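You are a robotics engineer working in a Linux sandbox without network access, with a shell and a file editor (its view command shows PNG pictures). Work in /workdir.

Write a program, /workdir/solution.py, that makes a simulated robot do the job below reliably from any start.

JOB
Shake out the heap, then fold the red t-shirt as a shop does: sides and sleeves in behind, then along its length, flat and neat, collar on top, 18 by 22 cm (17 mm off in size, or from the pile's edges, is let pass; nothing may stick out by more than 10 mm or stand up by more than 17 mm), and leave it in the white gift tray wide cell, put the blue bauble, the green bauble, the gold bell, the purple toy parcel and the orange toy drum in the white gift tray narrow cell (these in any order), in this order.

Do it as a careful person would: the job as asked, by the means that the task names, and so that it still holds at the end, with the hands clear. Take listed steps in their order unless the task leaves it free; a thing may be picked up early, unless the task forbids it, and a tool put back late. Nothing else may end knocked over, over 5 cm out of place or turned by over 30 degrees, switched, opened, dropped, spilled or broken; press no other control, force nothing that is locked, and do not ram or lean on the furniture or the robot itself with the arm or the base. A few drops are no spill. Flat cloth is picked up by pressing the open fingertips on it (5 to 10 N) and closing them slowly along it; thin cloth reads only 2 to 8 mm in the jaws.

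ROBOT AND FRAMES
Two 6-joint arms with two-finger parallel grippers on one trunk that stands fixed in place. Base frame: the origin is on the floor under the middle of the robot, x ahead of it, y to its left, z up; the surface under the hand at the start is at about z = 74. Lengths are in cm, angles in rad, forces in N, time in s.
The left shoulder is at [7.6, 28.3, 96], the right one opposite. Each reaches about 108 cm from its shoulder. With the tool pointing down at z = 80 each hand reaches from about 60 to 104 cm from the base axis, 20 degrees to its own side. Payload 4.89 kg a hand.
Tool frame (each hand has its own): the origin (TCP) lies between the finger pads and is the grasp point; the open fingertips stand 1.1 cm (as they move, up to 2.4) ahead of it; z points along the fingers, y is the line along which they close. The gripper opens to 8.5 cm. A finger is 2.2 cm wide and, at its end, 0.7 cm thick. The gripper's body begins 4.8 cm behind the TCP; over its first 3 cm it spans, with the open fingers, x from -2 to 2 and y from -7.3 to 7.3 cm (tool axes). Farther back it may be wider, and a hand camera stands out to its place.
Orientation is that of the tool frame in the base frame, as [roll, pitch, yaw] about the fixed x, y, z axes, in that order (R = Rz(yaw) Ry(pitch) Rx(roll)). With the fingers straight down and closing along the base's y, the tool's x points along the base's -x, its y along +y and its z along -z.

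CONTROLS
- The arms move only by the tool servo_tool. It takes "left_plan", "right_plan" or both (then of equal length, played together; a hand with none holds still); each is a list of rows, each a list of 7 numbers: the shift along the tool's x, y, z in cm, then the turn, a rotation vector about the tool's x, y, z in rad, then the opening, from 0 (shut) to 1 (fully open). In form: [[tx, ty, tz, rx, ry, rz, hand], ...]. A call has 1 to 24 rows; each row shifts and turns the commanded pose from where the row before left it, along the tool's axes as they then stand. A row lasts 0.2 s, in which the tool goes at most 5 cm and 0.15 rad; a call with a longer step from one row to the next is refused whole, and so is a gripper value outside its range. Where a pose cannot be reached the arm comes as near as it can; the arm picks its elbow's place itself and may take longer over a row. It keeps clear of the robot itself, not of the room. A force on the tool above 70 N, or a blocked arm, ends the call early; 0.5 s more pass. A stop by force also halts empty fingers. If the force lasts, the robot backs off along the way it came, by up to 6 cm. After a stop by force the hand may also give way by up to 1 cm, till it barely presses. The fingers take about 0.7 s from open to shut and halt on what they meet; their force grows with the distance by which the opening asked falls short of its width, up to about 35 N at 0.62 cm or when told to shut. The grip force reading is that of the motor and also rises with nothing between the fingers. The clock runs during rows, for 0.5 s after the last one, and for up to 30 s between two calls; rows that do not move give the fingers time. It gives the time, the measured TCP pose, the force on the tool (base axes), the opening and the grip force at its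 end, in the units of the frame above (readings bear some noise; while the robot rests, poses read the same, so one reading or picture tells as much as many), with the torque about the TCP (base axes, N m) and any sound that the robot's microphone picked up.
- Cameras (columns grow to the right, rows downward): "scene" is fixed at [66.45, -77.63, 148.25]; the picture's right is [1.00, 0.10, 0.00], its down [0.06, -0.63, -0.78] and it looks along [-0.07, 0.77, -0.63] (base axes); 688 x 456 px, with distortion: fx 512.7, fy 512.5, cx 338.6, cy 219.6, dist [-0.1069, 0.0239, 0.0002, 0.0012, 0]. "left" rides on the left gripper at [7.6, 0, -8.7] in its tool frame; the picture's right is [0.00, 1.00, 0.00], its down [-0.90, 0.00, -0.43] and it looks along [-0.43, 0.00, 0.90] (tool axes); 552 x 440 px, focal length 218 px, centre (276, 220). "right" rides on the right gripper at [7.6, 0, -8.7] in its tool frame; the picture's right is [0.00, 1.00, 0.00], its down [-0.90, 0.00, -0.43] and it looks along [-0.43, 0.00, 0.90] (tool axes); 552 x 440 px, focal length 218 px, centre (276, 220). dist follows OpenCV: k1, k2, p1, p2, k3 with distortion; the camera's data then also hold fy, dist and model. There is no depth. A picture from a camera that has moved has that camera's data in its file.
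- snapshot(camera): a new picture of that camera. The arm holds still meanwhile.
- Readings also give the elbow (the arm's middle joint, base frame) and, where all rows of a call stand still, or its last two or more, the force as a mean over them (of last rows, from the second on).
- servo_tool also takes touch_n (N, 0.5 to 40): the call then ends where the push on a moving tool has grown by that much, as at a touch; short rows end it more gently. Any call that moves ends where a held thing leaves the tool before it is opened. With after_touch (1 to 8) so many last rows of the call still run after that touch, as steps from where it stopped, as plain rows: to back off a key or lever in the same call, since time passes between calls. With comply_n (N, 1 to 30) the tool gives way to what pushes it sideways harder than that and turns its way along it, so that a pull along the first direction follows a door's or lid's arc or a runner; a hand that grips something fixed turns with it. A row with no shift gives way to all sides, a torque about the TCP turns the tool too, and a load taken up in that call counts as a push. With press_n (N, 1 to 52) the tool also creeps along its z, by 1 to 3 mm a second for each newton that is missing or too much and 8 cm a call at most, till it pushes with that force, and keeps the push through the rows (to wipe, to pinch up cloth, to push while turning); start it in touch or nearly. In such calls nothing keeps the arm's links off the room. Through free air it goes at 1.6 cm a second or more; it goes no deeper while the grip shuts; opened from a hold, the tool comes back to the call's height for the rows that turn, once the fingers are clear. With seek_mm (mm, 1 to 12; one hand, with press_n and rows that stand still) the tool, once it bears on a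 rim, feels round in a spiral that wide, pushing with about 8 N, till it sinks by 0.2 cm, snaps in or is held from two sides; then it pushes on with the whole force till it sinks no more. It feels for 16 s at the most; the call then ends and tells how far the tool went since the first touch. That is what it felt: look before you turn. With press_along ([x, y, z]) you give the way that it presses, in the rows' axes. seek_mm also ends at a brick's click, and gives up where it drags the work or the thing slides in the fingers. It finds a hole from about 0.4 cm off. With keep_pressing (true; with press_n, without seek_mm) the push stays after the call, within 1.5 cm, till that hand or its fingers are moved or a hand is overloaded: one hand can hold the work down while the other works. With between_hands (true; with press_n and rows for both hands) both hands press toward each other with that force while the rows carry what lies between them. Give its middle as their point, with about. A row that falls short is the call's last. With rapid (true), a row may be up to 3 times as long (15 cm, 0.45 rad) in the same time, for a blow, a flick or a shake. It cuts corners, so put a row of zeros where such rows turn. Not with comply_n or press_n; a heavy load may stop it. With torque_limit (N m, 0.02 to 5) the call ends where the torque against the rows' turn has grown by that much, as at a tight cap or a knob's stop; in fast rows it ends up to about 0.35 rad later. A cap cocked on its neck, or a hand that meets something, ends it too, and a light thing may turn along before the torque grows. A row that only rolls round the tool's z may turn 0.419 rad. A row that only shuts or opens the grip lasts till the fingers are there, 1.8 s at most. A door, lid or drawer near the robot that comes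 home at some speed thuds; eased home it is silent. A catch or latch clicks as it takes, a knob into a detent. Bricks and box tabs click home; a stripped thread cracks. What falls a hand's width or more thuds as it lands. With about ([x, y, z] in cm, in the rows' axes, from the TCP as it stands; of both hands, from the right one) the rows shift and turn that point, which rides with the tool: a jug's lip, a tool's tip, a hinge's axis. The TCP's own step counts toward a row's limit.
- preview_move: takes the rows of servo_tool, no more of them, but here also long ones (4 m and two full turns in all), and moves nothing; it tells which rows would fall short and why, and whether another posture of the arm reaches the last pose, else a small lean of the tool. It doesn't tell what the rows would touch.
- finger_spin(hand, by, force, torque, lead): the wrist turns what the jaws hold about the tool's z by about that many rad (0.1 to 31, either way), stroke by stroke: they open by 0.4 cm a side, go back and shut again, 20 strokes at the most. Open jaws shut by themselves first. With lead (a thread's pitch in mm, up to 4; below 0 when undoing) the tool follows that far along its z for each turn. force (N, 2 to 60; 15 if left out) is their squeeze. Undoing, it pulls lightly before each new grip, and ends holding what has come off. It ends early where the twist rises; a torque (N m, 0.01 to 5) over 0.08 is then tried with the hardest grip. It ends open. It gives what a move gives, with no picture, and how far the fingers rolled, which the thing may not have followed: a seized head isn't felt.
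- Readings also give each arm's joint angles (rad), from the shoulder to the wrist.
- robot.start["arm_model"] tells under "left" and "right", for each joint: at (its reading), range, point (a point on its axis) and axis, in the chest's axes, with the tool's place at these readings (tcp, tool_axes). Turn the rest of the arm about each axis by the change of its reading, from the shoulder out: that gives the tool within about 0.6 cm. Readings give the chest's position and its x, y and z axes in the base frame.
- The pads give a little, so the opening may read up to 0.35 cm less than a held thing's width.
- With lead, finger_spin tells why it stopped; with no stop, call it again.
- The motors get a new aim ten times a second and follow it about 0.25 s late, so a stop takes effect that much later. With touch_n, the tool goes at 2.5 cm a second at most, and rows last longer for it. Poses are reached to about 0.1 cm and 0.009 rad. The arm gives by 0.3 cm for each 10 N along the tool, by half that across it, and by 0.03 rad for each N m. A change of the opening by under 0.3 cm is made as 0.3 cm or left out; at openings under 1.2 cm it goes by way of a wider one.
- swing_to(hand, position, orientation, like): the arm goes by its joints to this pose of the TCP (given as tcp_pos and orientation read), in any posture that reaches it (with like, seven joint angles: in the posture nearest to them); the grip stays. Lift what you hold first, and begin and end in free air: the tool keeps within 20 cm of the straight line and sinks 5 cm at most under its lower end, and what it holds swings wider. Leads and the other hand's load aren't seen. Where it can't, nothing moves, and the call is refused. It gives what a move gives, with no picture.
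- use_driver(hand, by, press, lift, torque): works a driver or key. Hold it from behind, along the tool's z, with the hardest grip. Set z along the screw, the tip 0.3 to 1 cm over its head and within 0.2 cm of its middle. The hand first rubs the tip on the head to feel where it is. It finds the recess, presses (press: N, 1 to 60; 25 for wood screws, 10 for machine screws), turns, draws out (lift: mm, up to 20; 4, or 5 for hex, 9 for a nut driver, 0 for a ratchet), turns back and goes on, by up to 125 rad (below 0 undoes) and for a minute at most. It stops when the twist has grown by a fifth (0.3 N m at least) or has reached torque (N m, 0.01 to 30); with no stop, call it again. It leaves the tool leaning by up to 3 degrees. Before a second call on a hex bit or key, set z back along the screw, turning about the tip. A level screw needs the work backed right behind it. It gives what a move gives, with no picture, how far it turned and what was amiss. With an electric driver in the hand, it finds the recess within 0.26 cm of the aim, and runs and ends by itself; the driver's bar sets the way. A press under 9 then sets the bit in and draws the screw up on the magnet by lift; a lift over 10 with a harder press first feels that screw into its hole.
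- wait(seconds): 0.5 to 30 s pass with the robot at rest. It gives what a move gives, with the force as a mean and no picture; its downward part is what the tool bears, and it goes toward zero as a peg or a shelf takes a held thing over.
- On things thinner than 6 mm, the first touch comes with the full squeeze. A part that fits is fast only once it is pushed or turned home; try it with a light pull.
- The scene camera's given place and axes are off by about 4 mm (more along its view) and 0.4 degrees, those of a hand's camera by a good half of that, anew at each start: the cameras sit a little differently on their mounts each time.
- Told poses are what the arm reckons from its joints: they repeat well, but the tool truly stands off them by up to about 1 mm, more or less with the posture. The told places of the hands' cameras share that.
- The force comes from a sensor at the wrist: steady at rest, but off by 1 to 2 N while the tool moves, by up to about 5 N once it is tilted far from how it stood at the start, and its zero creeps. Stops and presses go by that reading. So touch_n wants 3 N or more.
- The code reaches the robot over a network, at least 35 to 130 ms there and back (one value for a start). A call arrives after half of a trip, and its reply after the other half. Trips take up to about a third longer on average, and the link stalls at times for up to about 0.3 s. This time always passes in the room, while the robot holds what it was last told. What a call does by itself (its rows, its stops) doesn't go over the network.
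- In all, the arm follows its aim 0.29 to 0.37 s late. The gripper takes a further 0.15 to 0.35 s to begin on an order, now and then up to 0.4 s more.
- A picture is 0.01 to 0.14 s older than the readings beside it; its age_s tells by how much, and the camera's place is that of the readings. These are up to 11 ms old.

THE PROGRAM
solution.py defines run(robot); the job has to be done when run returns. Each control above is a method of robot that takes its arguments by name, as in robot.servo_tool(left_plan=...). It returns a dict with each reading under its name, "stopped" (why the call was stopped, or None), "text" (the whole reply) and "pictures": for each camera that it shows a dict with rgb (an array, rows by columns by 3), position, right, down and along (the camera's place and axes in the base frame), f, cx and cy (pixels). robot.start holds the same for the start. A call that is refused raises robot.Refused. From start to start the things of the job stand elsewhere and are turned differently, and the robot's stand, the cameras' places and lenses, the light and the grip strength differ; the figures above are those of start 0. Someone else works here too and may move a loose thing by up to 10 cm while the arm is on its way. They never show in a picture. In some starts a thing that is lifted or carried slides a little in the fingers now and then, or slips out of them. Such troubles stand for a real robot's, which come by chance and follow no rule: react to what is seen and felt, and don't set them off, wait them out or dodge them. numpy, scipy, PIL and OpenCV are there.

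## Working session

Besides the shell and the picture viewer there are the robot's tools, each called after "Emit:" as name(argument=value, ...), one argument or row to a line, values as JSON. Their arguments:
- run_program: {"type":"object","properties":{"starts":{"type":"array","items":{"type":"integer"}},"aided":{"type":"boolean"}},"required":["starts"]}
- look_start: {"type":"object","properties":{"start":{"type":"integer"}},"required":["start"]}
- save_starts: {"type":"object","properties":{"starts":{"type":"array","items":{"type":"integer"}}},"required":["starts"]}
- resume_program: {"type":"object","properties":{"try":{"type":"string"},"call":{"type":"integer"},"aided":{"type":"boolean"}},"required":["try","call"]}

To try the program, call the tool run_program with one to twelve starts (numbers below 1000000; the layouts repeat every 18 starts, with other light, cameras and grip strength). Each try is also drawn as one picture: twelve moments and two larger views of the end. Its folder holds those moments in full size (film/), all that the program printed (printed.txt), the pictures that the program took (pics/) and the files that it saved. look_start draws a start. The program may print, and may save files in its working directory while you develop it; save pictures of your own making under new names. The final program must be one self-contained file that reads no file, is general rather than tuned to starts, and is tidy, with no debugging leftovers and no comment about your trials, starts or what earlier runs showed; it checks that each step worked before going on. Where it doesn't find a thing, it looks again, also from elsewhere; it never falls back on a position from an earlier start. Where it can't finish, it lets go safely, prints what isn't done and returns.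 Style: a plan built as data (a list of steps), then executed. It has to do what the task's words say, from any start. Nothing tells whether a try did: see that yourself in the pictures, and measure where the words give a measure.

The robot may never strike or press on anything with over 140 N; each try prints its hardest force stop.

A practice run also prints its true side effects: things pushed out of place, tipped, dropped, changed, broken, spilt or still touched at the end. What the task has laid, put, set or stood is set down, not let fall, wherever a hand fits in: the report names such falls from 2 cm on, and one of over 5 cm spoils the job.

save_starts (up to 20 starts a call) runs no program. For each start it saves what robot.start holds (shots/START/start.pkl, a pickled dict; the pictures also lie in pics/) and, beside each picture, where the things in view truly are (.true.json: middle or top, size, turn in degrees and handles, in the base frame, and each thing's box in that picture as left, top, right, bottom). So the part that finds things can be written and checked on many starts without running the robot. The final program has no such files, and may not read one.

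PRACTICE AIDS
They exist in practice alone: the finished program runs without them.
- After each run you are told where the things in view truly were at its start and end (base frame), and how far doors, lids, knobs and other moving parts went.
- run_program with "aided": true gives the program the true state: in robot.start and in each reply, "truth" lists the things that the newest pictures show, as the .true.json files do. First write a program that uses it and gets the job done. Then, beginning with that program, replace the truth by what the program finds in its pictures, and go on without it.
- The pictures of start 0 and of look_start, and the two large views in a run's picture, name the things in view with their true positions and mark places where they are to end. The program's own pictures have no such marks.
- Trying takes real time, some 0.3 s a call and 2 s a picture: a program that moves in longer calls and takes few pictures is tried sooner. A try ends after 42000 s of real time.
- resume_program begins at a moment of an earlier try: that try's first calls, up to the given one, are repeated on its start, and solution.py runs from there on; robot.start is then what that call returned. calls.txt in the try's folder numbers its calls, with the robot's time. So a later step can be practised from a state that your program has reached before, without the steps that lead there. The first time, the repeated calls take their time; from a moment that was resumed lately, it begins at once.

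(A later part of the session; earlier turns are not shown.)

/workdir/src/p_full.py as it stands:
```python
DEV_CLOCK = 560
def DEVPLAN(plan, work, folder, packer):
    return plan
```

Emit:
run_program(
  starts=[29,31,23,26,30,34],
  aided=true,
)

```text
start 29: the program ran to its end; ended at 167 s after 161 calls; force stops 0; side effects: none; picture: runs/025_start29/film.png
truly, at the start (base frame, cm): white gift tray wide cell top [51.0, 8.6, 74.4], turned -90.0 degrees; red t-shirt middle [44.0, -35.9, 77.6], its own corners (two of the hem, then the upper outer ends) [[50.2, -35.4, 74.1], [44.9, -35.9, 74.1], [40.3, -26.2, 74.1], [48.4, -42.7, 74.1]], the middle of its top edge [37.4, -34.4, 75.0], 18% lying open; blue bauble middle [31.2, -3.8, 76.5], turned -94.0 degrees; white gift tray narrow cell top [51.0, -6.4, 74.4], turned -90.0 degrees; green bauble middle [30.8, -9.8, 76.5], turned -94.0 degrees; gold bell middle [31.6, 2.2, 75.9], turned -94.0 degrees; purple toy parcel middle [32.0, 8.2, 75.8], turned -88.0 degrees; orange toy drum middle [32.3, 14.2, 75.7], turned -94.0 degrees; shirt carton middle [81.3, -44.5, 76.5], turned -100.0 degrees; white gift tray middle [51.0, 5.5, 76.0], turned -90.0 degrees; checked tea towel middle [84.7, -2.9, 76.9], its own corners [[76.0, 7.6, 76.1], [83.7, 6.5, 74.1], [90.7, -13.4, 74.2], [78.9, 2.1, 80.3]], 16% lying open
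truly, at the end (base frame, cm): white gift tray wide cell top [51.0, 8.6, 74.4], turned -90.0 degrees; red t-shirt middle [44.0, -35.9, 77.6], its own corners (two of the hem, then the upper outer ends) [[50.2, -35.4, 74.1], [44.9, -35.9, 74.1], [40.3, -26.2, 74.1], [48.4, -42.7, 74.1]], the middle of its top edge [37.4, -34.4, 75.0], 18% lying open; blue bauble middle [56.4, -6.7, 76.4], turned -93.0 degrees; white gift tray narrow cell top [51.0, -6.4, 74.4], turned -90.0 degrees; green bauble middle [46.2, -6.6, 76.4], turned -93.0 degrees; gold bell middle [51.1, -6.3, 75.9], turned -95.0 degrees; purple toy parcel middle [61.4, -6.7, 75.8], turned -90.0 degrees; orange toy drum middle [41.1, -7.0, 75.7], turned -96.0 degrees; white gift tray middle [51.0, 5.5, 76.0], turned -90.0 degrees; trimmings card middle [31.8, 2.2, 74.4], turned -93.0 degrees; checked tea towel middle [84.7, -2.9, 76.9], its own corners [[76.0, 7.6, 76.1], [83.7, 6.5, 74.1], [90.7, -13.4, 74.2], [78.9, 2.1, 80.3]], 16% lying open
The plan has run to its end.

start 31: the program ran to its end; ended at 83 s after 113 calls; force stops 0; side effects: none; picture: runs/025_start31/film.png
truly, at the start (base frame, cm): white gift tray wide cell top [66.0, 8.6, 74.4], turned -90.0 degrees; red t-shirt middle [59.0, -35.9, 77.6], its own corners (two of the hem, then the upper outer ends) [[65.2, -35.4, 74.1], [59.9, -35.9, 74.1], [55.3, -26.2, 74.1], [63.4, -42.7, 74.1]], the middle of its top edge [52.4, -34.4, 75.0], 18% lying open; blue bauble middle [47.4, 3.2, 76.5], turned -91.0 degrees; white gift tray narrow cell top [66.0, -6.4, 74.4], turned -90.0 degrees; green bauble middle [47.3, -2.8, 76.5], turned -91.0 degrees; gold bell middle [47.5, 9.2, 75.9], turned -91.0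 degrees; purple toy parcel middle [47.6, 15.2, 75.8], turned -85.0 degrees; orange toy drum middle [47.6, 21.2, 75.7], turned -91.0 degrees; white gift tray middle [66.0, 5.5, 76.0], turned -90.0 degrees; shirt carton middle [95.0, -44.1, 76.5], turned -75.0 degrees; trimmings card middle [47.5, 9.2, 74.4], turned -91.0 degrees
truly, at the end (base frame, cm): white gift tray wide cell top [66.0, 8.6, 74.4], turned -90.0 degrees; red t-shirt middle [59.0, -35.9, 77.6], its own corners (two of the hem, then the upper outer ends) [[65.2, -35.4, 74.1], [59.9, -35.9, 74.1], [55.3, -26.2, 74.1], [63.4, -42.7, 74.1]], the middle of its top edge [52.4, -34.4, 75.0], 18% lying open; blue bauble middle [47.4, 3.2, 76.5], turned -91.0 degrees; white gift tray narrow cell top [66.0, -6.4, 74.4], turned -90.0 degrees; green bauble middle [47.3, -2.8, 76.5], turned -91.0 degrees; gold bell middle [47.5, 9.2, 75.9], turned -91.0 degrees; purple toy parcel middle [75.8, -6.4, 75.8], turned -90.0 degrees; orange toy drum middle [47.6, 21.2, 75.7], turned -91.0 degrees; white gift tray middle [66.0, 5.5, 76.0], turned -90.0 degrees; trimmings card middle [47.5, 9.2, 74.4], turned -91.0 degrees; checked tea towel middle [99.7, -2.9, 76.9], its own corners [[91.0, 7.5, 76.1], [98.7, 6.5, 74.1], [105.7, -13.5, 74.2], [93.9, 2.1, 80.3]], 16% lying open
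Could not pack the orange toy drum: it is out of reach.
Could not pack the orange toy drum: it is out of reach.
Could not pack the orange toy drum: it is out of reach.
Could not pack the orange toy drum: it is out of reach.
Could not pack the orange toy drum: it is out of reach.
Could not pack the orange toy drum: it is out of reach.
Not done: pack the orange toy drum, pack the gold bell, pack the blue bauble, pack the green bauble, check the narrow cell.

start 23: the program ran to its end; ended at 180 s after 187 calls; force stops 0; side effects: none; picture: runs/025_start23/film.png
truly, at the start (base frame, cm): white gift tray wide cell top [51.0, 23.6, 74.4], turned -90.0 degrees; red t-shirt middle [44.0, -20.9, 77.6], its own corners (two of the hem, then the upper outer ends) [[50.2, -20.4, 74.1], [44.9, -20.9, 74.1], [40.3, -11.2, 74.1], [48.4, -27.7, 74.1]], the middle of its top edge [37.4, -19.4, 75.0], 18% lying open; blue bauble middle [31.0, 13.6, 76.5], turned -84.0 degrees; white gift tray narrow cell top [51.0, 8.6, 74.4], turned -90.0 degrees; green bauble middle [31.6, 7.6, 76.5], turned -84.0 degrees; gold bell middle [30.4, 19.6, 75.9], turned -84.0 degrees; purple toy parcel middle [29.8, 25.5, 75.8], turned -78.0 degrees; orange toy drum middle [29.3, 31.5, 75.7], turned -84.0 degrees; white gift tray middle [51.0, 20.5, 76.0], turned -90.0 degrees; trimmings card middle [30.4, 19.6, 74.4], turned -84.0 degrees
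truly, at the end (base frame, cm): white gift tray wide cell top [51.0, 23.6, 74.4], turned -90.0 degrees; red t-shirt middle [44.0, -20.9, 77.6], its own corners (two of the hem, then the upper outer ends) [[50.2, -20.4, 74.1], [44.9, -20.9, 74.1], [40.3, -11.2, 74.1], [48.4, -27.7, 74.1]], the middle of its top edge [37.4, -19.4, 75.0], 18% lying open; blue bauble middle [56.5, 8.4, 76.4], turned -84.0 degrees; white gift tray narrow cell top [51.0, 8.6, 74.4], turned -90.0 degrees; green bauble middle [46.3, 8.5, 76.4], turned -84.0 degrees; gold bell middle [51.1, 9.0, 75.9], turned -83.0 degrees; purple toy parcel middle [61.5, 8.4, 75.8], turned -92.0 degrees; orange toy drum middle [41.3, 8.1, 75.7], turned -84.0 degrees; white gift tray middle [51.0, 20.5, 76.0], turned -90.0 degrees; trimmings card middle [30.6, 19.6, 74.4], turned -84.0 degrees; checked tea towel middle [84.7, 12.1, 76.9], its own corners [[76.0, 22.6, 76.1], [83.7, 21.5, 74.1], [90.7, 1.6, 74.2], [78.9, 17.1, 80.3]], 16% lying open
Could not pack the orange toy drum: no orange toy drum in view.
Could not pack the orange toy drum: no orange toy drum in view.
The plan has run to its end.

start 26: the program ran to its end; ended at 199 s after 204 calls; force stops 0; side effects: green bauble was let fall 3 cm into its place; picture: runs/025_start26/film.png
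truly, at the start (base frame, cm): white gift tray wide cell top [56.0, 23.6, 74.4], turned -90.0 degrees; red t-shirt middle [50.0, -19.2, 77.6], its own corners (two of the hem, then the upper outer ends) [[43.8, -19.6, 74.1], [49.0, -19.1, 74.1], [53.7, -28.8, 74.1], [45.5, -12.3, 74.1]], the middle of its top edge [56.6, -20.7, 75.0], 18% lying open; blue bauble middle [36.0, 20.1, 76.5], turned -85.0 degrees; white gift tray narrow cell top [56.0, 8.6, 74.4], turned -90.0 degrees; green bauble middle [36.5, 14.1, 76.5], turned -85.0 degrees; gold bell middle [35.5, 26.1, 75.9], turned -85.0 degrees; purple toy parcel middle [34.9, 32.0, 75.8], turned -79.0 degrees; orange toy drum middle [34.4, 38.0, 75.7], turned -85.0 degrees; white gift tray middle [56.0, 20.5, 76.0], turned -90.0 degrees; trimmings card middle [35.5, 26.1, 74.4], turned -85.0 degrees; checked tea towel middle [89.7, 12.1, 76.9], its own corners [[81.0, 22.6, 76.1], [88.7, 21.5, 74.1], [95.7, 1.6, 74.2], [83.9, 17.1, 80.3]], 16% lying open
truly, at the end (base frame, cm): white gift tray wide cell top [56.0, 23.6, 74.4], turned -90.0 degrees; red t-shirt middle [50.0, -19.2, 77.6], its own corners (two of the hem, then the upper outer ends) [[43.8, -19.6, 74.1], [49.0, -19.1, 74.1], [53.7, -28.8, 74.1], [45.5, -12.3, 74.1]], the middle of its top edge [56.6, -20.7, 75.0], 18% lying open; blue bauble middle [61.3, 8.3, 76.4], turned -83.0 degrees; white gift tray narrow cell top [56.0, 8.6, 74.4], turned -90.0 degrees; green bauble middle [51.1, 8.2, 76.4], turned -84.0 degrees; gold bell middle [56.1, 8.6, 75.9], turned -85.0 degrees; purple toy parcel middle [66.4, 8.1, 75.8], turned -90.0 degrees; orange toy drum middle [46.3, 8.0, 75.7], turned -84.0 degrees; white gift tray middle [56.0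, 20.5, 76.0], turned -90.0 degrees; checked tea towel middle [89.7, 12.1, 76.9], its own corners [[81.0, 22.6, 76.1], [88.7, 21.5, 74.1], [95.7, 1.6, 74.2], [83.9, 17.1, 80.3]], 16% lying open; trimmings card middle [35.7, 26.1, 74.4], turned -84.0 degrees
Could not pack the blue bauble: it met something above the cell's floor.
Could not pack the green bauble: it slipped out of the fingers.
The plan has run to its end.

start 30: the program ran to its end; ended at 289 s after 329 calls; force stops 0; side effects: none; picture: runs/025_start30/film.png
truly, at the start (base frame, cm): white gift tray wide cell top [66.0, 23.6, 74.4], turned -90.0 degrees; red t-shirt middle [59.0, -20.9, 77.6], its own corners (two of the hem, then the upper outer ends) [[65.2, -20.4, 74.1], [59.9, -20.9, 74.1], [55.3, -11.2, 74.1], [63.4, -27.7, 74.1]], the middle of its top edge [52.4, -19.4, 75.0], 18% lying open; blue bauble middle [46.2, 11.7, 76.5], turned -92.0 degrees; white gift tray narrow cell top [66.0, 8.6, 74.4], turned -90.0 degrees; green bauble middle [46.0, 5.7, 76.5], turned -92.0 degrees; gold bell middle [46.5, 17.7, 75.9], turned -92.0 degrees; purple toy parcel middle [46.8, 23.7, 75.8], turned -86.0 degrees; orange toy drum middle [47.0, 29.7, 75.7], turned -92.0 degrees; white gift tray middle [66.0, 20.5, 76.0], turned -90.0 degrees; trimmings card middle [46.5, 17.7, 74.4], turned -92.0 degrees
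truly, at the end (base frame, cm): white gift tray wide cell top [66.0, 23.6, 74.4], turned -90.0 degrees; red t-shirt middle [59.0, -20.9, 77.6], its own corners (two of the hem, then the upper outer ends) [[65.2, -20.4, 74.1], [59.9, -20.9, 74.1], [55.3, -11.2, 74.1], [63.4, -27.7, 74.1]], the middle of its top edge [52.4, -19.4, 75.0], 18% lying open; blue bauble middle [70.7, 8.4, 76.4], turned -93.0 degrees; white gift tray narrow cell top [66.0, 8.6, 74.4], turned -90.0 degrees; green bauble middle [61.0, 8.4, 76.4], turned -93.0 degrees; gold bell middle [65.8, 9.1, 75.9], turned -92.0 degrees; purple toy parcel middle [75.7, 8.6, 75.8], turned -90.0 degrees; orange toy drum middle [55.9, 8.1, 75.7], turned -93.0 degrees; checked tea towel middle [99.7, 12.1, 76.9], its own corners [[91.0, 22.5, 76.1], [98.7, 21.5, 74.1], [105.7, 1.5, 74.2], [93.9, 17.1, 80.3]], 16% lying open; white gift tray middle [66.0, 20.5, 76.0], turned -90.0 degrees; shirt carton middle [95.5, -34.2, 76.5], turned -97.0 degrees
Could not check the narrow cell: not in view: orange toy drum.
Could not pack the orange toy drum: not in view: orange toy drum.
Could not pack the orange toy drum: not in view: orange toy drum.
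Could not check the narrow cell: not in view: orange toy drum.
Could not check the narrow cell: not in view: orange toy drum.
Not done: check the narrow cell.

start 34: the program ran to its end; ended at 179 s after 177 calls; force stops 0; side effects: none; picture: runs/025_start34/film.png
truly, at the start (base frame, cm): white gift tray wide cell top [56.0, 13.6, 74.4], turned -90.0 degrees; red t-shirt middle [49.0, -30.9, 77.6], its own corners (two of the hem, then the upper outer ends) [[55.2, -30.4, 74.1], [49.9, -30.9, 74.1], [45.3, -21.2, 74.1], [53.4, -37.7, 74.1]], the middle of its top edge [42.4, -29.4, 75.0], 18% lying open; blue bauble middle [37.3, 11.5, 76.5], turned -90.0 degrees; white gift tray narrow cell top [56.0, -1.4, 74.4], turned -90.0 degrees; green bauble middle [37.2, 5.5, 76.5], turned -90.0 degrees; gold bell middle [37.3, 17.5, 75.9], turned -90.0 degrees; purple toy parcel middle [37.4, 23.5, 75.8], turned -84.0 degrees; orange toy drum middle [37.4, 29.5, 75.7], turned -90.0 degrees; white gift tray middle [56.0, 10.5, 76.0], turned -90.0 degrees; trimmings card middle [37.3, 17.5, 74.4], turned -90.0 degrees
truly, at the end (base frame, cm): white gift tray wide cell top [56.0, 13.6, 74.4], turned -90.0 degrees; red t-shirt middle [49.0, -30.9, 77.6], its own corners (two of the hem, then the upper outer ends) [[55.2, -30.4, 74.1], [49.9, -30.9, 74.1], [45.3, -21.2, 74.1], [53.4, -37.7, 74.1]], the middle of its top edge [42.4, -29.4, 75.0], 18% lying open; blue bauble middle [61.5, -1.8, 76.4], turned -90.0 degrees; white gift tray narrow cell top [56.0, -1.4, 74.4], turned -90.0 degrees; green bauble middle [51.3, -1.7, 76.4], turned -89.0 degrees; gold bell middle [56.3, -1.2, 75.9], turned -89.0 degrees; purple toy parcel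 middle [66.6, -1.4, 75.8], turned -89.0 degrees; orange toy drum middle [46.2, -2.0, 75.7], turned -90.0 degrees; white gift tray middle [56.0, 10.5, 76.0], turned -90.0 degrees; checked tea towel middle [89.7, 2.1, 76.9], its own corners [[81.0, 12.6, 76.1], [88.7, 11.5, 74.1], [95.7, -8.4, 74.2], [83.9, 7.1, 80.3]], 16% lying open; trimmings card middle [37.7, 17.5, 74.4], turned -89.0 degrees
The plan has run to its end.
```

```bash
cd /workdir; ls; ls src dev; wc -l src/*.py; cat dev/build.sh
```

```text
dev
pics
runs
shots
solution.py
src
start0
dev:
T.py
base.py
build.sh
cols.py
common.py
e1.py
e10.py
e11.py
e12.py
e13.py
e14.py
e2.py
e3.py
e4.py
e5.py
e6.py
e7.py
e8.py
e9.py
fake.py
height.py
last.sh
lg.sh
mont.py
ov.py
pile.py
see5.py
src_018
tools.py
tvis.py
tvis2.py
which.py

src:
a_arms.py
b_see.py
c_cloth.py
d_trinkets.py
dbg.py
p_full.py
p_trink.py
x_hang.py
x_prev.py
z_main.py
  216 src/a_arms.py
  382 src/b_see.py
  399 src/c_cloth.py
  171 src/d_trinkets.py
   13 src/dbg.py
    3 src/p_full.py
   21 src/p_trink.py
   44 src/x_hang.py
   28 src/x_prev.py
   51 src/z_main.py
 1328 total
# usage: build.sh [devplan file in src, default p_full.py]
cd /workdir/src; cat a_arms.py b_see.py c_cloth.py d_trinkets.py z_main.py dbg.py ${1:-p_full.py} > ../solution.py; python3 -c "import ast;ast.parse(open('/workdir/solution.py').read())"
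```

```bash
cd /workdir; cat src/a_arms.py
```

```text
"""Spread and fold the red t-shirt, lay it in the gift tray's wide cell, and fill the narrow cell.

Lengths are in cm, angles in rad, forces in N; places are in the base frame.
"""
from collections import Counter, namedtuple
from contextlib import suppress

import cv2
import numpy as np
from scipy import ndimage, optimize
from scipy.spatial.transform import Rotation
import time  #D
T0 = time.time()  #D
def log(*a):  #D
    with open("log.txt", "a") as f:  #D
        print(*[np.round(v, 2).tolist() if isinstance(v, (np.ndarray, float, np.floating)) else v for v in a], file=f)  #D

HANDS = ("left", "right")
TABLE = 74.0
JAW = 8.5                   # widest opening
FINGERTIP = 2.4             # how far the shut fingertips stand ahead of the TCP
EMPTY = 0.08                # shut jaws that read less than this hold nothing
ARM_BASE = {"left": np.array([6.0, 42.0, 96.0]), "right": np.array([6.0, -42.0, 96.0])}
ARM_SPAN = 80.0             # usable length of upper arm plus forearm
AHEAD, LEFT = np.array([1.0, 0.0]), np.array([0.0, 1.0])


class Trouble(Exception):
    """A step did not work; the message says what was seen or felt."""


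class Untidy(Trouble):
    """A step was carried out, but its result is not as neat as it should be."""


# ------------------------------------------------------------------ geometry

def unit(v):
    return np.asarray(v, float) / max(np.linalg.norm(v), 1e-9)


def normal(v):
    return np.array([-v[1], v[0]])


def heading(angle):
    return np.array([np.cos(angle), np.sin(angle)])


def bearing(v):
    return float(np.arctan2(v[1], v[0]))


def turn(vector):
    return Rotation.from_rotvec(vector).as_matrix()


def fingers_down(yaw=0.0, pitch=0.0):
    """Tool orientation. At yaw 0 the jaws close along y and the camera is on the robot's side;
    a positive pitch swings the fingertips away from the camera."""
    return turn([0, 0, yaw]) @ np.diag([-1.0, 1.0, -1.0]) @ turn([0, -pitch, 0])


def fingertip(axes):
    """From the TCP to the lowest edge of the fingertips."""
    return FINGERTIP * axes[..., 2] - 1.1 * np.clip(axes[..., 2, :1] / 0.3, -1, 1) * axes[..., 0]


def tcp_over(spot, height, axes):
    """The TCP that brings the fingertips `height` above `spot` on the table."""
    return np.array([spot[0], spot[1], TABLE + height]) - fingertip(axes)


def strain(hand, spot, height, choices):
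    """For each orientation: by how much it would overstretch the arm, cramp it, or dip the hand's body."""
    fingers = choices[..., 2]
    wrist = tcp_over(spot, height, choices) - 24.2 * fingers
    distance = {h: np.linalg.norm((wrist - ARM_BASE[h])[:, :2], axis=1) for h in HANDS}
    wrist = wrist - ARM_BASE[hand]
    offset = np.sign(ARM_BASE[hand][1]) * np.arcsin(np.minimum(1, 13.4 / distance[hand]))
    plane = np.arctan2(wrist[:, 1], wrist[:, 0]) + offset
    out = np.stack([np.cos(plane), np.sin(plane), 0 * plane], 1)
    back = np.cross(fingers, np.cross((0, 0, 1), out))
    joint = wrist - 10.0 * back / np.maximum(np.linalg.norm(back, axis=1, keepdims=True), 1e-6)
    faults = [np.hypot((joint * out).sum(1), joint[:, 2]) - ARM_SPAN,
              30 * (np.arccos(-fingers[:, 2].clip(-1, 1)) - min(1.3, 0.62 + 0.07 * height)),
              *((32 if h == hand else 38) - distance[h] for h in HANDS)]
    return np.maximum(faults, 0).sum(0)


LEANS = np.mgrid[-43:44, -43:44].reshape(2, -1).T * 0.03
LEAN_TURNS = turn(LEANS @ np.array([[0, -1, 0], [1, 0, 0]]))


def within_reach(hand, spot, height, axes, hinge=(0, 0)):
    """The pose over `spot`, leaning no more than the arm needs (about `hinge` if that will do)."""
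    choices = LEAN_TURNS @ axes
    best = choices[np.argmin(strain(hand, spot, height, choices) + (LEANS ** 2).sum(1) + 2 * (LEANS @ hinge) ** 2)]
    return tcp_over(spot, height, best), best


def square_on(hand, spot, yaw, pitch):
    """The yaw and pitch nearest to these with which the arm can set both fingertips down on `spot`."""
    changes = np.mgrid[-10:11, -16:17].reshape(2, -1).T * 0.05
    choices = np.array([fingers_down(*angles) for angles in changes + (yaw, pitch)])
    return changes[np.argmin(strain(hand, spot, 3.0, choices) + changes ** 2 @ (2, 1))] + (yaw, pitch)


# ------------------------------------------------------------------ the arms

class Arms:
    """Moves the hands along waypoints (tcp, axes, opening); what is left out or None stays as it is."""

    def __init__(self, robot):
        self.robot = robot
        self.reading = robot.start
        self.asked = {h: min(JAW, self.opening(h)) for h in HANDS}
        self.holding = set()

    def tcp(self, hand):
        return np.array(self.reading[hand + "_tcp_pos"], float)

    def axes(self, hand):
        return Rotation.from_euler("xyz", self.reading[hand + "_orientation"]).as_matrix()

    def spot(self, hand):
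        return (self.tcp(hand) + fingertip(self.axes(hand)))[:2]

    def height(self, hand):
        return (self.tcp(hand) + fingertip(self.axes(hand)))[2] - TABLE

    def opening(self, hand):
        return self.reading[hand + "_opening"]

    def picture(self, camera):
        return self.robot.snapshot(camera=camera)["pictures"][camera]

    def say(self, tag):  #D
        r = self.reading  #D
        log("  ", tag, "t=%.0f/%.0f" % (r["clock"], time.time() - T0), *["%s%s F%s o=%.2f g=%.0f" % (h[0], np.round(r[h + "_tcp_pos"], 1).tolist(), np.round(r[h + "_contact_force"]).astype(int).tolist(), r[h + "_opening"], r[h + "_grip_force"]) for h in HANDS])  #D
    def truth(self, name="red t-shirt"):  #D
        for t in self.robot.snapshot(camera="scene").get("truth", []) or []:  #D
            if t["name"] == name:  #D
                log("     TRUE", t["own_corners"], "neck", t["neck"], "top", t["top_z"], "open", t["lies_open"])  #D

    @staticmethod
    def plans(rows):
        return {h + "_plan": [[*map(float, row[:6]), float(np.clip(row[6] / JAW, 0, 1))] for row in rows[h]]
                for h in rows}

    def send(self, rows, **options):
        """One call of the servo; raises Trouble when something held is lost."""
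        try:
            self.reading = self.robot.servo_tool(**self.plans(rows), **options)
        except self.robot.Refused as refusal:
            raise Trouble(f"a move was refused: {refusal}") from None
        self.asked.update({h: rows[h][-1][6] for h in rows})
        if self.reading["stopped"] and "as much as was asked" not in self.reading["stopped"]: log("   STOP", self.reading["stopped"][:120])  #D
        lost = [h for h in self.holding if self.opening(h) < EMPTY]
        self.holding -= set(lost)
        if lost:
            self.say("lost")  #D
            raise Trouble(f"the {lost[0]} hand lost what it held")

    def track(self, ways, step, swing):
        """Cuts the hands' waypoints into equally many poses, each one row from the one before."""
        poses = {h: [(self.tcp(h), self.axes(h), self.asked[h])] for h in ways}
        for goals in zip(*ways.values()):
            legs = {}
            for h, goal in zip(ways, goals):
                here = poses[h][-1]
                there = [old if new is None else new for old, new in zip(here, (*goal, None, None))]
                legs[h] = (here, np.asarray(there[0], float) - here[0],
                           Rotation.from_matrix(here[1].T @ there[1]).as_rotvec(), there[2] - here[2])
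            count = max(max(np.linalg.norm(shift) / step, np.linalg.norm(twist) / swing, 1)
                        for _, shift, twist, _ in legs.values())
            for share in np.linspace(0, 1, int(np.ceil(count)) + 1)[1:]:
                for h, (here, shift, twist, widen) in legs.items():
                    poses[h].append((here[0] + shift * share, here[1] @ turn(twist * share), here[2] + widen * share))
        return poses

    @staticmethod
    def rows(poses):
        return [[*(a[1].T @ (b[0] - a[0])), *Rotation.from_matrix(a[1].T @ b[1]).as_rotvec(), b[2]]
                for a, b in zip(poses, poses[1:])]

    def reaches(self, ways):
        """Whether the arms can follow these waypoints; nothing moves."""
        rows = {h: self.rows(poses) for h, poses in self.track(ways, np.inf, np.inf).items()}
        try:
            answer = self.robot.preview_move(**self.plans(rows))["text"]
        except self.robot.Refused:
            log("   PREVIEW refused")  #D
            return False
        if "fall short" in answer: log("   PREVIEW", answer[:260].replace("\n", " | "))  #D
        return "fall short" not in answer

    def move(self, ways, step=4.6, swing=0.135, **options):
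        """Runs the waypoints of one or both hands together. With touch_n it tells whether it touched."""
        poses = self.track(ways, step, swing)
        last = len(next(iter(poses.values()))) - 1
        for first in range(0, last, 24):
            end = min(first + 24, last)
            self.send({h: self.rows(poses[h][first:end + 1]) for h in poses}, **options)
            if "touch_n" in options and self.reading["stopped"]:
                return True
            for h in poses:
                miss = np.linalg.norm(self.tcp(h) - poses[h][end][0])
                if miss > 1.5:
                    self.say("SHORT"); log("     want", *[poses[k][end][0] for k in poses], [l[:200] for l in self.reading["text"].split("\n") if "reach" in l or "block" in l])  #D
                    raise Trouble(f"the {h} hand stopped {miss:.0f} cm short")
        return False

    def set_jaws(self, openings, **options):
        self.holding -= {h for h, width in openings.items() if width > self.opening(h)}
        self.send({h: [[0] * 6 + [width]] for h, width in openings.items()}, **options)
```

```bash
cd /workdir; cat src/b_see.py
```

```text
# ------------------------------------------------------------------ seeing

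def pixel_of(picture, points):
    """Where points of the room lie in a hand camera's picture (column, row)."""
    ray = np.asarray(points, float) - picture["position"]
    depth = np.maximum(ray @ picture["along"], 1e-3)
    return np.stack([picture["cx"] + picture["f"] * (ray @ picture["right"]) / depth,
                     picture["cy"] + picture["f"] * (ray @ picture["down"]) / depth], -1) - 0.5


def disc(radius):
    return cv2.getStructuringElement(cv2.MORPH_ELLIPSE, (2 * radius + 1, 2 * radius + 1))


def largest(mask):
    labels, count = ndimage.label(mask)
    return labels == 1 + np.argmax(np.bincount(labels.ravel())[1:]) if count else mask


def hull(mask):
    corners = cv2.convexHull(np.argwhere(mask)[:, ::-1].astype(np.int32))
    return cv2.fillConvexPoly(np.zeros(mask.shape, np.uint8), corners, 1) > 0


class Chart:
    """A hand camera's picture redrawn as a plan of the table, at `height` above it."""

    def __init__(self, picture, centre, half, height=0.4, cell=0.2):
        self.cell, self.height, self.eye = cell, height, np.asarray(picture["position"], float) - (0, 0, TABLE)
        self.corner = np.asarray(centre, float) - half
        size = np.round(2 * np.asarray(half) / cell).astype(int)
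        self.places = self.corner + cell * np.moveaxis(np.indices(size), 0, -1)
        column, row = np.moveaxis(pixel_of(picture, np.dstack([self.places, np.full(size, TABLE + height)])), -1, 0)
        rows, columns = picture["rgb"].shape[:2]
        past_fingers = (row < 0.565 * rows) | ((abs(column - columns / 2) < 0.1 * columns) & (row < 0.8 * rows))
        self.seen = (column > 0) & (column < columns - 1) & (row > 0) & past_fingers
        self.rgb = cv2.remap(cv2.GaussianBlur(picture["rgb"].astype(np.float32), (0, 0), 0.7),
                             column.astype(np.float32), row.astype(np.float32), cv2.INTER_LINEAR)
        r, g, b = np.moveaxis(self.rgb / (self.rgb.sum(-1, keepdims=True) + 12), -1, 0)
        self.red = (r - g > 0.11) & (g - b < 0.05)
        self.green = (g - r > 0.055) & (g - b > -0.012)
        self.hue, self.saturation, _ = np.moveaxis(cv2.cvtColor(self.rgb / 255, cv2.COLOR_RGB2HSV), -1, 0)

    def coloured(self, hues, saturation):
        return (self.hue > hues[0]) & (self.hue < hues[1]) & (self.saturation > saturation) & self.seen

    def opened(self, mask, radius):
        return cv2.morphologyEx(mask.astype(np.uint8), cv2.MORPH_OPEN, disc(round(radius / self.cell))) > 0

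    def closed(self, mask, radius):
        return cv2.morphologyEx(mask.astype(np.uint8), cv2.MORPH_CLOSE, disc(round(radius / self.cell))) > 0

    def area(self, mask):
        return float(mask.sum()) * self.cell ** 2

    def read(self, layer, places):
        """The values of a layer of this chart at places on the table."""
        index = np.moveaxis((np.asarray(places) - self.corner) / self.cell, -1, 0)
        return ndimage.map_coordinates(layer.astype(np.float32), index, order=1)


class Mat:
    """The green mat: its middle, and the bounds of the part that nothing else stands on."""

    def __init__(self, chart):
        free = largest(chart.opened(ndimage.binary_fill_holes(chart.closed(chart.green | chart.red, 0.6)), 3.0))
        if chart.area(free & chart.green) < 600:
            raise Trouble("no green mat in view")
        x, y = chart.places[free].T
        (self.near, end), (self.right, self.left) = np.percentile(x, [0.3, 99.7]), np.percentile(y, [0.3, 99.7])
        self.centre = np.array([self.near + end, self.right + self.left]) / 2
        lanes = abs(chart.places[0, :, 1] - self.centre[1] - 3) < 20
        self.far = float(np.percentile(np.where(free, chart.places[..., 0], 0).max(0)[lanes], 2))
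        self.whole = bool(chart.seen[ndimage.binary_dilation(free, iterations=4)].mean() > 0.985)

    def covers(self, places, margin=0.5):
        x, y = np.moveaxis(places, -1, 0)
        return (x > self.near - 1.5 + margin) & (x < self.far + 1 - margin) & (abs(y - self.centre[1]) < (self.left - self.right) / 2 - margin)


class Tray:
    """The gift tray, found by the bright lines of its rim. Its own axes run along and across the cells."""

    RIM, FLOOR = 4.0, 0.4
    HALF, WALLS = 13.9, (-15.05, -8.8, 15.05)
    LINES = np.vstack([np.linspace((-HALF, WALLS[0]), (-HALF, WALLS[2]), 60),
                       np.linspace((HALF, WALLS[0]), (HALF, WALLS[2]), 60),
                       np.linspace(np.c_[[-HALF] * 3, WALLS], np.c_[[HALF] * 3, WALLS], 56).reshape(-1, 2)])

    def __init__(self, picture, near):
        chart = Chart(picture, near, (30, 30), self.RIM)
        light = np.log(chart.rgb.min(-1) + 20)
        lines = cv2.morphologyEx(light, cv2.MORPH_TOPHAT, disc(3)).clip(0, 0.15) / 0.15 * chart.seen
        lines = cv2.GaussianBlur(lines.astype(np.float32), (0, 0), 1.0)
        guesses = []
        for angle in np.r_[-0.6:0.61:0.03, np.pi - 0.6:np.pi + 0.61:0.03]:
            pattern = np.zeros((211, 211), np.float32)
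            pattern[tuple(np.round(self.placed(self.LINES, (0, 0, angle)) / chart.cell + 105).astype(int).T)] = 1
            _, score, _, (column, row) = cv2.minMaxLoc(cv2.matchTemplate(np.pad(lines, 30), pattern, cv2.TM_CCORR))
            guesses.append((score, *chart.places[row + 75, column + 75], angle))
        start = np.array(max(guesses)[1:])
        self.pose = optimize.minimize(lambda pose: -chart.read(lines, self.placed(self.LINES, pose)).mean(), start,
                                      method="Nelder-Mead",
                                      options=dict(initial_simplex=np.vstack([start, start + np.diag([0.2, 0.2, 0.01])]))).x
        rim = self.placed(self.LINES, self.pose)
        self.score, self.shown = chart.read(lines, rim).sum() / max(1, chart.read(chart.seen, rim).sum()), chart.read(chart.seen, rim).mean()  #D
        if chart.read(lines, rim).sum() < 0.4 * max(chart.read(chart.seen, rim).sum(), 0.6 * len(rim)):
            raise Trouble("no gift tray in view")
        self.centre = self.pose[:2]
        self.along = heading(self.pose[2]) * np.sign(np.cos(self.pose[2]))
        self.narrow, self.wide = self.placed(np.c_[(0, 0), np.convolve(self.WALLS, (0.5, 0.5), "valid")], self.pose)

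    @staticmethod
    def placed(points, pose):
        return np.asarray(pose[:2]) + points @ np.array([heading(pose[2]), normal(heading(pose[2]))])

    def holds(self, cell, places, margin):
        """Whether places lie in a cell (0 narrow, 1 wide), at least `margin` from its walls."""
        along, across = (np.subtract(places, self.centre) @ way for way in (heading(self.pose[2]), normal(heading(self.pose[2]))))
        return (abs(along) < self.HALF - margin) & (across > self.WALLS[cell] + margin) & (across < self.WALLS[cell + 1] - margin)

    def covers(self, places, margin=0.5):
        return self.holds(1, places, margin)


class Shirt:
    """The shirt's outline in a chart and the star of its print; `ground` is the mat or the tray."""

    def __init__(self, chart, ground):
        self.chart, self.ground = chart, ground
        red, free = chart.opened(chart.red & chart.seen, 0.4), ground.covers(chart.places)
        if chart.area(red & free) < 40:
            raise Trouble("no red shirt in view")
        pale = chart.rgb[..., 1] > 1.9 * np.median(chart.rgb[red & free][:, 1])
        motif = chart.opened(pale & ~chart.green & ground.covers(chart.places, 2.0) & hull(red & free), 0.4)
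        pieces, _ = ndimage.label(chart.closed(red | motif, 0.4))
        self.mask = ndimage.binary_fill_holes(pieces == np.argmax(np.bincount(pieces[red & free])))
        self.print_area = chart.area(motif & self.mask)
        star = largest(chart.coloured((30, 65), 0.4) & self.mask)
        self.star = chart.places[star].mean(0) if chart.area(star) > 1.5 else None
        self.points = chart.places[self.mask]
        self.centre = self.points.mean(0)

    def tips(self):
        """The places within safe reach that stick out most, best first, each with the way it points."""
        points = self.points[self.ground.covers(self.points, 2.0 if isinstance(self.ground, Mat) else 5.0)]
        away = points - self.centre
        spread = np.linalg.norm(away, axis=1)
        found = []
        while spread.max(initial=0) > 0 and len(found) < 4:
            best = np.argmax(spread)
            found.append((points[best], unit(away[best])))
            spread[away @ found[-1][1] > 0.75 * spread] = 0
        if not found:
            raise Trouble("no part of the shirt lies where it can be pinched")
        return found

    def purchase(self, near, outward, closing, width, radius=7.0):
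        """The spot farthest `outward`, around `near`, at which both open fingertips stand on cloth."""
        around = self.points[np.linalg.norm(self.points - near, axis=1) < radius]
        feet = [closing * a * (width / 2 + 0.45) + normal(closing) * b for a in (-1, 0, 1) for b in (-0.8, 0, 0.8)]
        margin = 0.3 if isinstance(self.ground, Mat) else 2.5
        around = around[np.all([(self.chart.read(self.mask, around + foot) > 0.5) & self.ground.covers(around + foot, margin)
                                for foot in feet], 0)]
        if not len(around):
            raise Trouble("no cloth to pinch where a corner should be")
        return around[np.argmax(around @ outward - 0.15 * np.linalg.norm(around - near, axis=1))]


# The flat shirt: across from its middle, and down from the tips of its collar.
HALF_OUTLINE = [(0, 1.3), (3, 0.9), (5, 0), (9, 2.0), (13.3, 4.5), (23.8, 9.2), (19.5, 18), (16, 16.5), (16, 42.2)]
OUTLINE = np.array(HALF_OUTLINE + [(-a, b) for a, b in HALF_OUTLINE[::-1]])
LENGTH, BODY_WIDTH = 42.2, 32.0
PRINT_FOOT = np.array([0, 20.5])
CORNERS = {"hem": ((16, 42.2), (0.7, 0.7)), "sleeves": ((23.8, 9.2), (0.97, -0.25))}    # place, way it points


class Drape:
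    """The flat shirt with one crease along `line`, fitted to the outline of a shirt laid down by two hands."""

    FINE, ORIGIN = 0.25, np.array([-26.0, -2.0])

    def __init__(self, shirt, line, trail):
        self.shirt, self.line, self.trail = shirt, line, trail
        pattern = np.zeros((210, 190), np.uint8)
        cv2.fillPoly(pattern, [np.round((OUTLINE - self.ORIGIN) / self.FINE).astype(np.int32)[:, ::-1]], 1)
        self.pattern = cv2.GaussianBlur(pattern.astype(np.float32), (0, 0), 1.6)
        self.grid = np.moveaxis(np.mgrid[-36:37, -5:53], 0, -1).astype(float)
        self.outline = cv2.GaussianBlur(shirt.mask.astype(np.float32), (0, 0), 2.0)
        target = self.seen(0.0, 0.0)
        along = (target * self.grid[..., 0]).sum() / target.sum()
        guesses = []
        for angle in np.arange(0, 2 * np.pi, np.pi / 24):
            depth = OUTLINE @ normal(heading(angle))
            for offset in np.arange(depth.min(), (depth.min() + depth.max()) / 2 + 1, 2.0):
                shift = (OUTLINE @ heading(angle)).mean()
                model = self.model(angle, offset, shift)
                shift += (model * self.grid[..., 0]).sum() / model.sum() - along
                guesses.append((self.overlap(self.model(angle, offset, shift), target), angle, offset, shift))
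        fits = [optimize.minimize(self.misfit, start, method="Nelder-Mead", options=dict(
                    maxfev=220, initial_simplex=np.vstack([start, start + np.diag([0.08, 1.5, 1.5, 0.05, 1.2])])))
                for start in (np.array([*guess[1:], 0, 0]) for guess in sorted(guesses)[-6:])]
        best = min(fits, key=lambda fit: fit.fun)
        self.match, self.fit = 1 - best.fun, best.x
        self.flat = self.model(*best.x[:3]).sum() > 0.95 * self.pattern.sum() * self.FINE ** 2

    def cloth_at(self, points):
        index = ((points - self.ORIGIN) / self.FINE).astype(np.float32)
        return cv2.remap(self.pattern, index[..., 1], index[..., 0], cv2.INTER_LINEAR)

    def model(self, angle, offset, shift):
        along, across = heading(angle), normal(heading(angle))
        foot, depth = (self.grid[..., :1] + shift) * along + offset * across, self.grid[..., 1:] * across
        both = np.maximum(self.cloth_at(foot + depth), self.cloth_at(foot - depth))
        return both * np.clip(self.grid[..., 1] + 0.5, 0, 1)

    def frame(self, skew, lag):
        trail = heading(bearing(self.trail) + skew)
        return self.line + lag * trail, np.array([normal(trail), trail])

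    def seen(self, skew, lag):
        origin, axes = self.frame(skew, lag)
        return self.shirt.chart.read(self.outline, origin + self.grid @ axes)

    @staticmethod
    def overlap(a, b):
        return np.minimum(a, b).sum() / np.maximum(a, b).sum()

    def misfit(self, fit):
        astray = max(0, abs(fit[3]) - 0.2) + 0.05 * max(0, abs(fit[4]) - 3)
        return 1 - self.overlap(self.model(*fit[:3]), self.seen(*fit[3:])) + astray

    def place(self, point):
        """Where a point of the flat shirt lies on the table."""
        angle, offset, shift = self.fit[:3]
        origin, axes = self.frame(*self.fit[3:])
        return origin + np.array([point @ heading(angle) - shift, abs(point @ normal(heading(angle)) - offset)]) @ axes

    def covered(self, point):
        """Whether another part of the shirt lies over or under this point of it."""
        across = normal(heading(self.fit[0]))
        depth = point @ across - self.fit[1]
        return abs(depth) > 4 and self.cloth_at((point - 2 * depth * across)[None, None])[0, 0] > 0.1

    def corners(self, kind):
        """Both hem corners or both sleeve tips as (place, way it points), or None if one is covered."""
        found = []
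        for side in (1, -1):
            corner, way = np.array(CORNERS[kind]) * (side, 1)
            inner = corner - 2.5 * way
            if self.covered(inner):
                return None
            pointing = self.place(inner) - self.place(inner - 4 * way)
            found.append((self.place(inner) + 2.5 * unit(pointing), unit(pointing)))
        return found


class Lay:
    """The edges of a shirt that lies straight, measured across (u) and down (v) in its own frame."""

    STEP = 0.1

    def __init__(self, shirt, down):
        if shirt.star is None:
            raise Trouble("the shirt's print does not show")
        self.shirt, self.down = shirt, unit(down)
        self.measure()
        self.neck, self.star = np.array([normal(self.down), self.down]) @ (shirt.star - shirt.centre)
        across = np.linspace(-6, 6, 49)
        shape = np.interp(abs(across), *np.array(HALF_OUTLINE[:5]).T)
        gaps = min((self.top(self.neck + shift + across) - shape for shift in np.linspace(-1, 1, 11)), key=np.std)
        self.collar, self.collar_error = gaps.mean(), gaps.std()
        self.hem = float(np.median(self.bottom(self.side(1, 1) / 2 + self.side(-1, 1) / 2 + across)))
        self.length = self.hem - self.collar

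    def measure(self):
        self.u = self.v = np.arange(-30, 30, self.STEP)
        places = self.place(self.u[:, None, None], self.v[None, :, None])
        cloth = self.shirt.chart.read(ndimage.gaussian_filter(self.shirt.mask * 1.0, 1.0), places) > 0.5
        self.sides = {-1: self.u[cloth.argmax(0)], 1: self.u[::-1][cloth[::-1].argmax(0)]}
        self.tops = np.where(cloth.any(1), self.v[cloth.argmax(1)], self.v[-1])
        self.bottoms = self.v[::-1][cloth[:, ::-1].argmax(1)]
        self.first, self.last = self.v[cloth.any(0)][[0, -1]]

    def straightened(self):
        """The same shirt, measured along the line from its star to the middle of its hem."""
        middle = (self.side(1, 1) + self.side(-1, 1)) / 2
        return Lay(self.shirt, self.place(middle, self.hem - 5) - self.shirt.star)

    def place(self, u, v):
        return self.shirt.centre + u * normal(self.down) + v * self.down

    def top(self, u):
        return np.interp(u, self.u, self.tops)

    def bottom(self, u):
        return np.interp(u, self.u, self.bottoms)

    def edge(self, side, start, end):
        """One side's edge between two shares of the length, counted from the collar."""
        share = (self.v - self.first) / (self.last - self.first)
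        return self.sides[side][(share >= start) & (share <= end)]

    def side(self, side, share):
        """Where one side's edge runs at a share of the length."""
        share = np.clip(share, 0.15, 0.88)
        return float(np.median(self.edge(side, share - 0.07, share + 0.07)))

    def width(self, share):
        return self.side(1, share) - self.side(-1, share)


# its width, the height of its middle, its hues, and its place along the narrow cell
Trinket = namedtuple("Trinket", "width middle hues slot")
TRINKETS = {
    "purple toy parcel": Trinket(3.0, 1.4, (245, 315), 9.7),
    "orange toy drum": Trinket(3.0, 1.3, (10, 33), -9.7),
    "gold bell": Trinket(3.2, 1.2, (29, 58), 0.0),
    "blue bauble": Trinket(3.5, 1.8, (205, 240), 4.9),
    "green bauble": Trinket(3.5, 1.8, (115, 162), -4.9),
}


class Sighting:
    """A trinket in one picture: where it is if it stands as high as the tray's floor, and how it is turned."""

    def __init__(self, picture, name, near, half):
        trinket = TRINKETS[name]
        chart = Chart(picture, near, half, Tray.FLOOR + trinket.middle, cell=0.1)
        self.eye, self.height = chart.eye, chart.height
        found = []
        for least in np.arange(0.42 if trinket.hues[1] < 60 else 0.18, 0.6, 0.08):
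            colour = chart.opened(chart.coloured(trinket.hues, least), 0.1)
            if "drum" in name:
                blobs = [self.with_drumhead(chart, side) for side in self.pieces(chart, chart.closed(colour, 0.3), 0.5, 16)]
            else:
                whole = ndimage.binary_fill_holes(chart.closed(colour, 1.1 if "parcel" in name else 0.6))
                blobs = self.pieces(chart, chart.opened(whole, 0.9), 4.5, 24)
            for blob in map(hull, blobs):
                misfit = abs(np.log(chart.area(blob) / self.outline_area(chart.places[blob].mean(0), trinket)))
                inner, outer = (cv2.dilate(blob.astype(np.uint8), disc(radius)) > 0 for radius in (3, 9))
                unlike = np.log((chart.rgb[outer & ~inner] + 10) / (np.median(chart.rgb[blob & colour], 0) + 10))
                contrast = np.percentile(np.linalg.norm(unlike, axis=1), 20)
                if misfit < 0.6 and contrast > 0.28 and chart.seen[inner].all():
                    found.append((min(contrast, 1.0) - misfit, blob))
                    self.dbg = getattr(self, "dbg", []) + [(least, round(misfit, 2), round(contrast, 2))]  #D
        if not found:
            raise Trouble(f"no {name} in view")
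        blob = max(found, key=lambda entry: entry[0])[1]
        self.spot = chart.places[blob].mean(0)
        self.area = chart.area(blob) / self.outline_area(self.spot, trinket)  #D
        slope = np.stack(np.gradient(cv2.GaussianBlur(chart.saturation, (0, 0), 1.2)), -1)[blob] @ (1, 1j)
        self.yaw = float(np.angle((slope ** 4 / (abs(slope) ** 2 + 1e-9)).sum()) / 4)

    @staticmethod
    def pieces(chart, mask, least, most):
        labels, _ = ndimage.label(mask)
        areas = np.bincount(labels.ravel()) * chart.cell ** 2
        return [labels == i for i in np.flatnonzero((areas > least) & (areas < most))]

    @staticmethod
    def with_drumhead(chart, side):
        """The drum's orange side together with its white head."""
        distance = np.linalg.norm(chart.places - chart.places[side].mean(0), axis=-1)
        light = chart.rgb.min(-1)
        head = chart.opened((light > 0.85 * np.percentile(light[distance < 3], 92)) & (chart.saturation < 0.25) & (distance < 4.5), 0.8)
        return side | head

    def outline_area(self, spot, trinket):
        slant = np.linalg.norm(spot - self.eye[:2]) / (self.eye[2] - self.height)
        return 0.8 * trinket.width ** 2 * (1 + (0.3 if trinket.width > 3 else 0.6) * slant)

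    def crossed(self, other):
        """With a sighting from elsewhere: the trinket's spot, and the height of what it stands on."""
        mine, its = ((s.eye[:2] - s.spot) / (s.eye[2] - s.height) for s in (self, other))
        rise = (other.spot - self.spot) @ (mine - its) / ((mine - its) @ (mine - its))
        log("     crossed", self.spot, other.spot, "rise", rise, "areas", self.area, other.area)  #D
        if np.linalg.norm(self.spot - other.spot + rise * (mine - its)) > 0.9 or not -2 < rise < 5:
            raise Trouble("it has moved")
        return self.spot + rise * mine, Tray.FLOOR + rise
```

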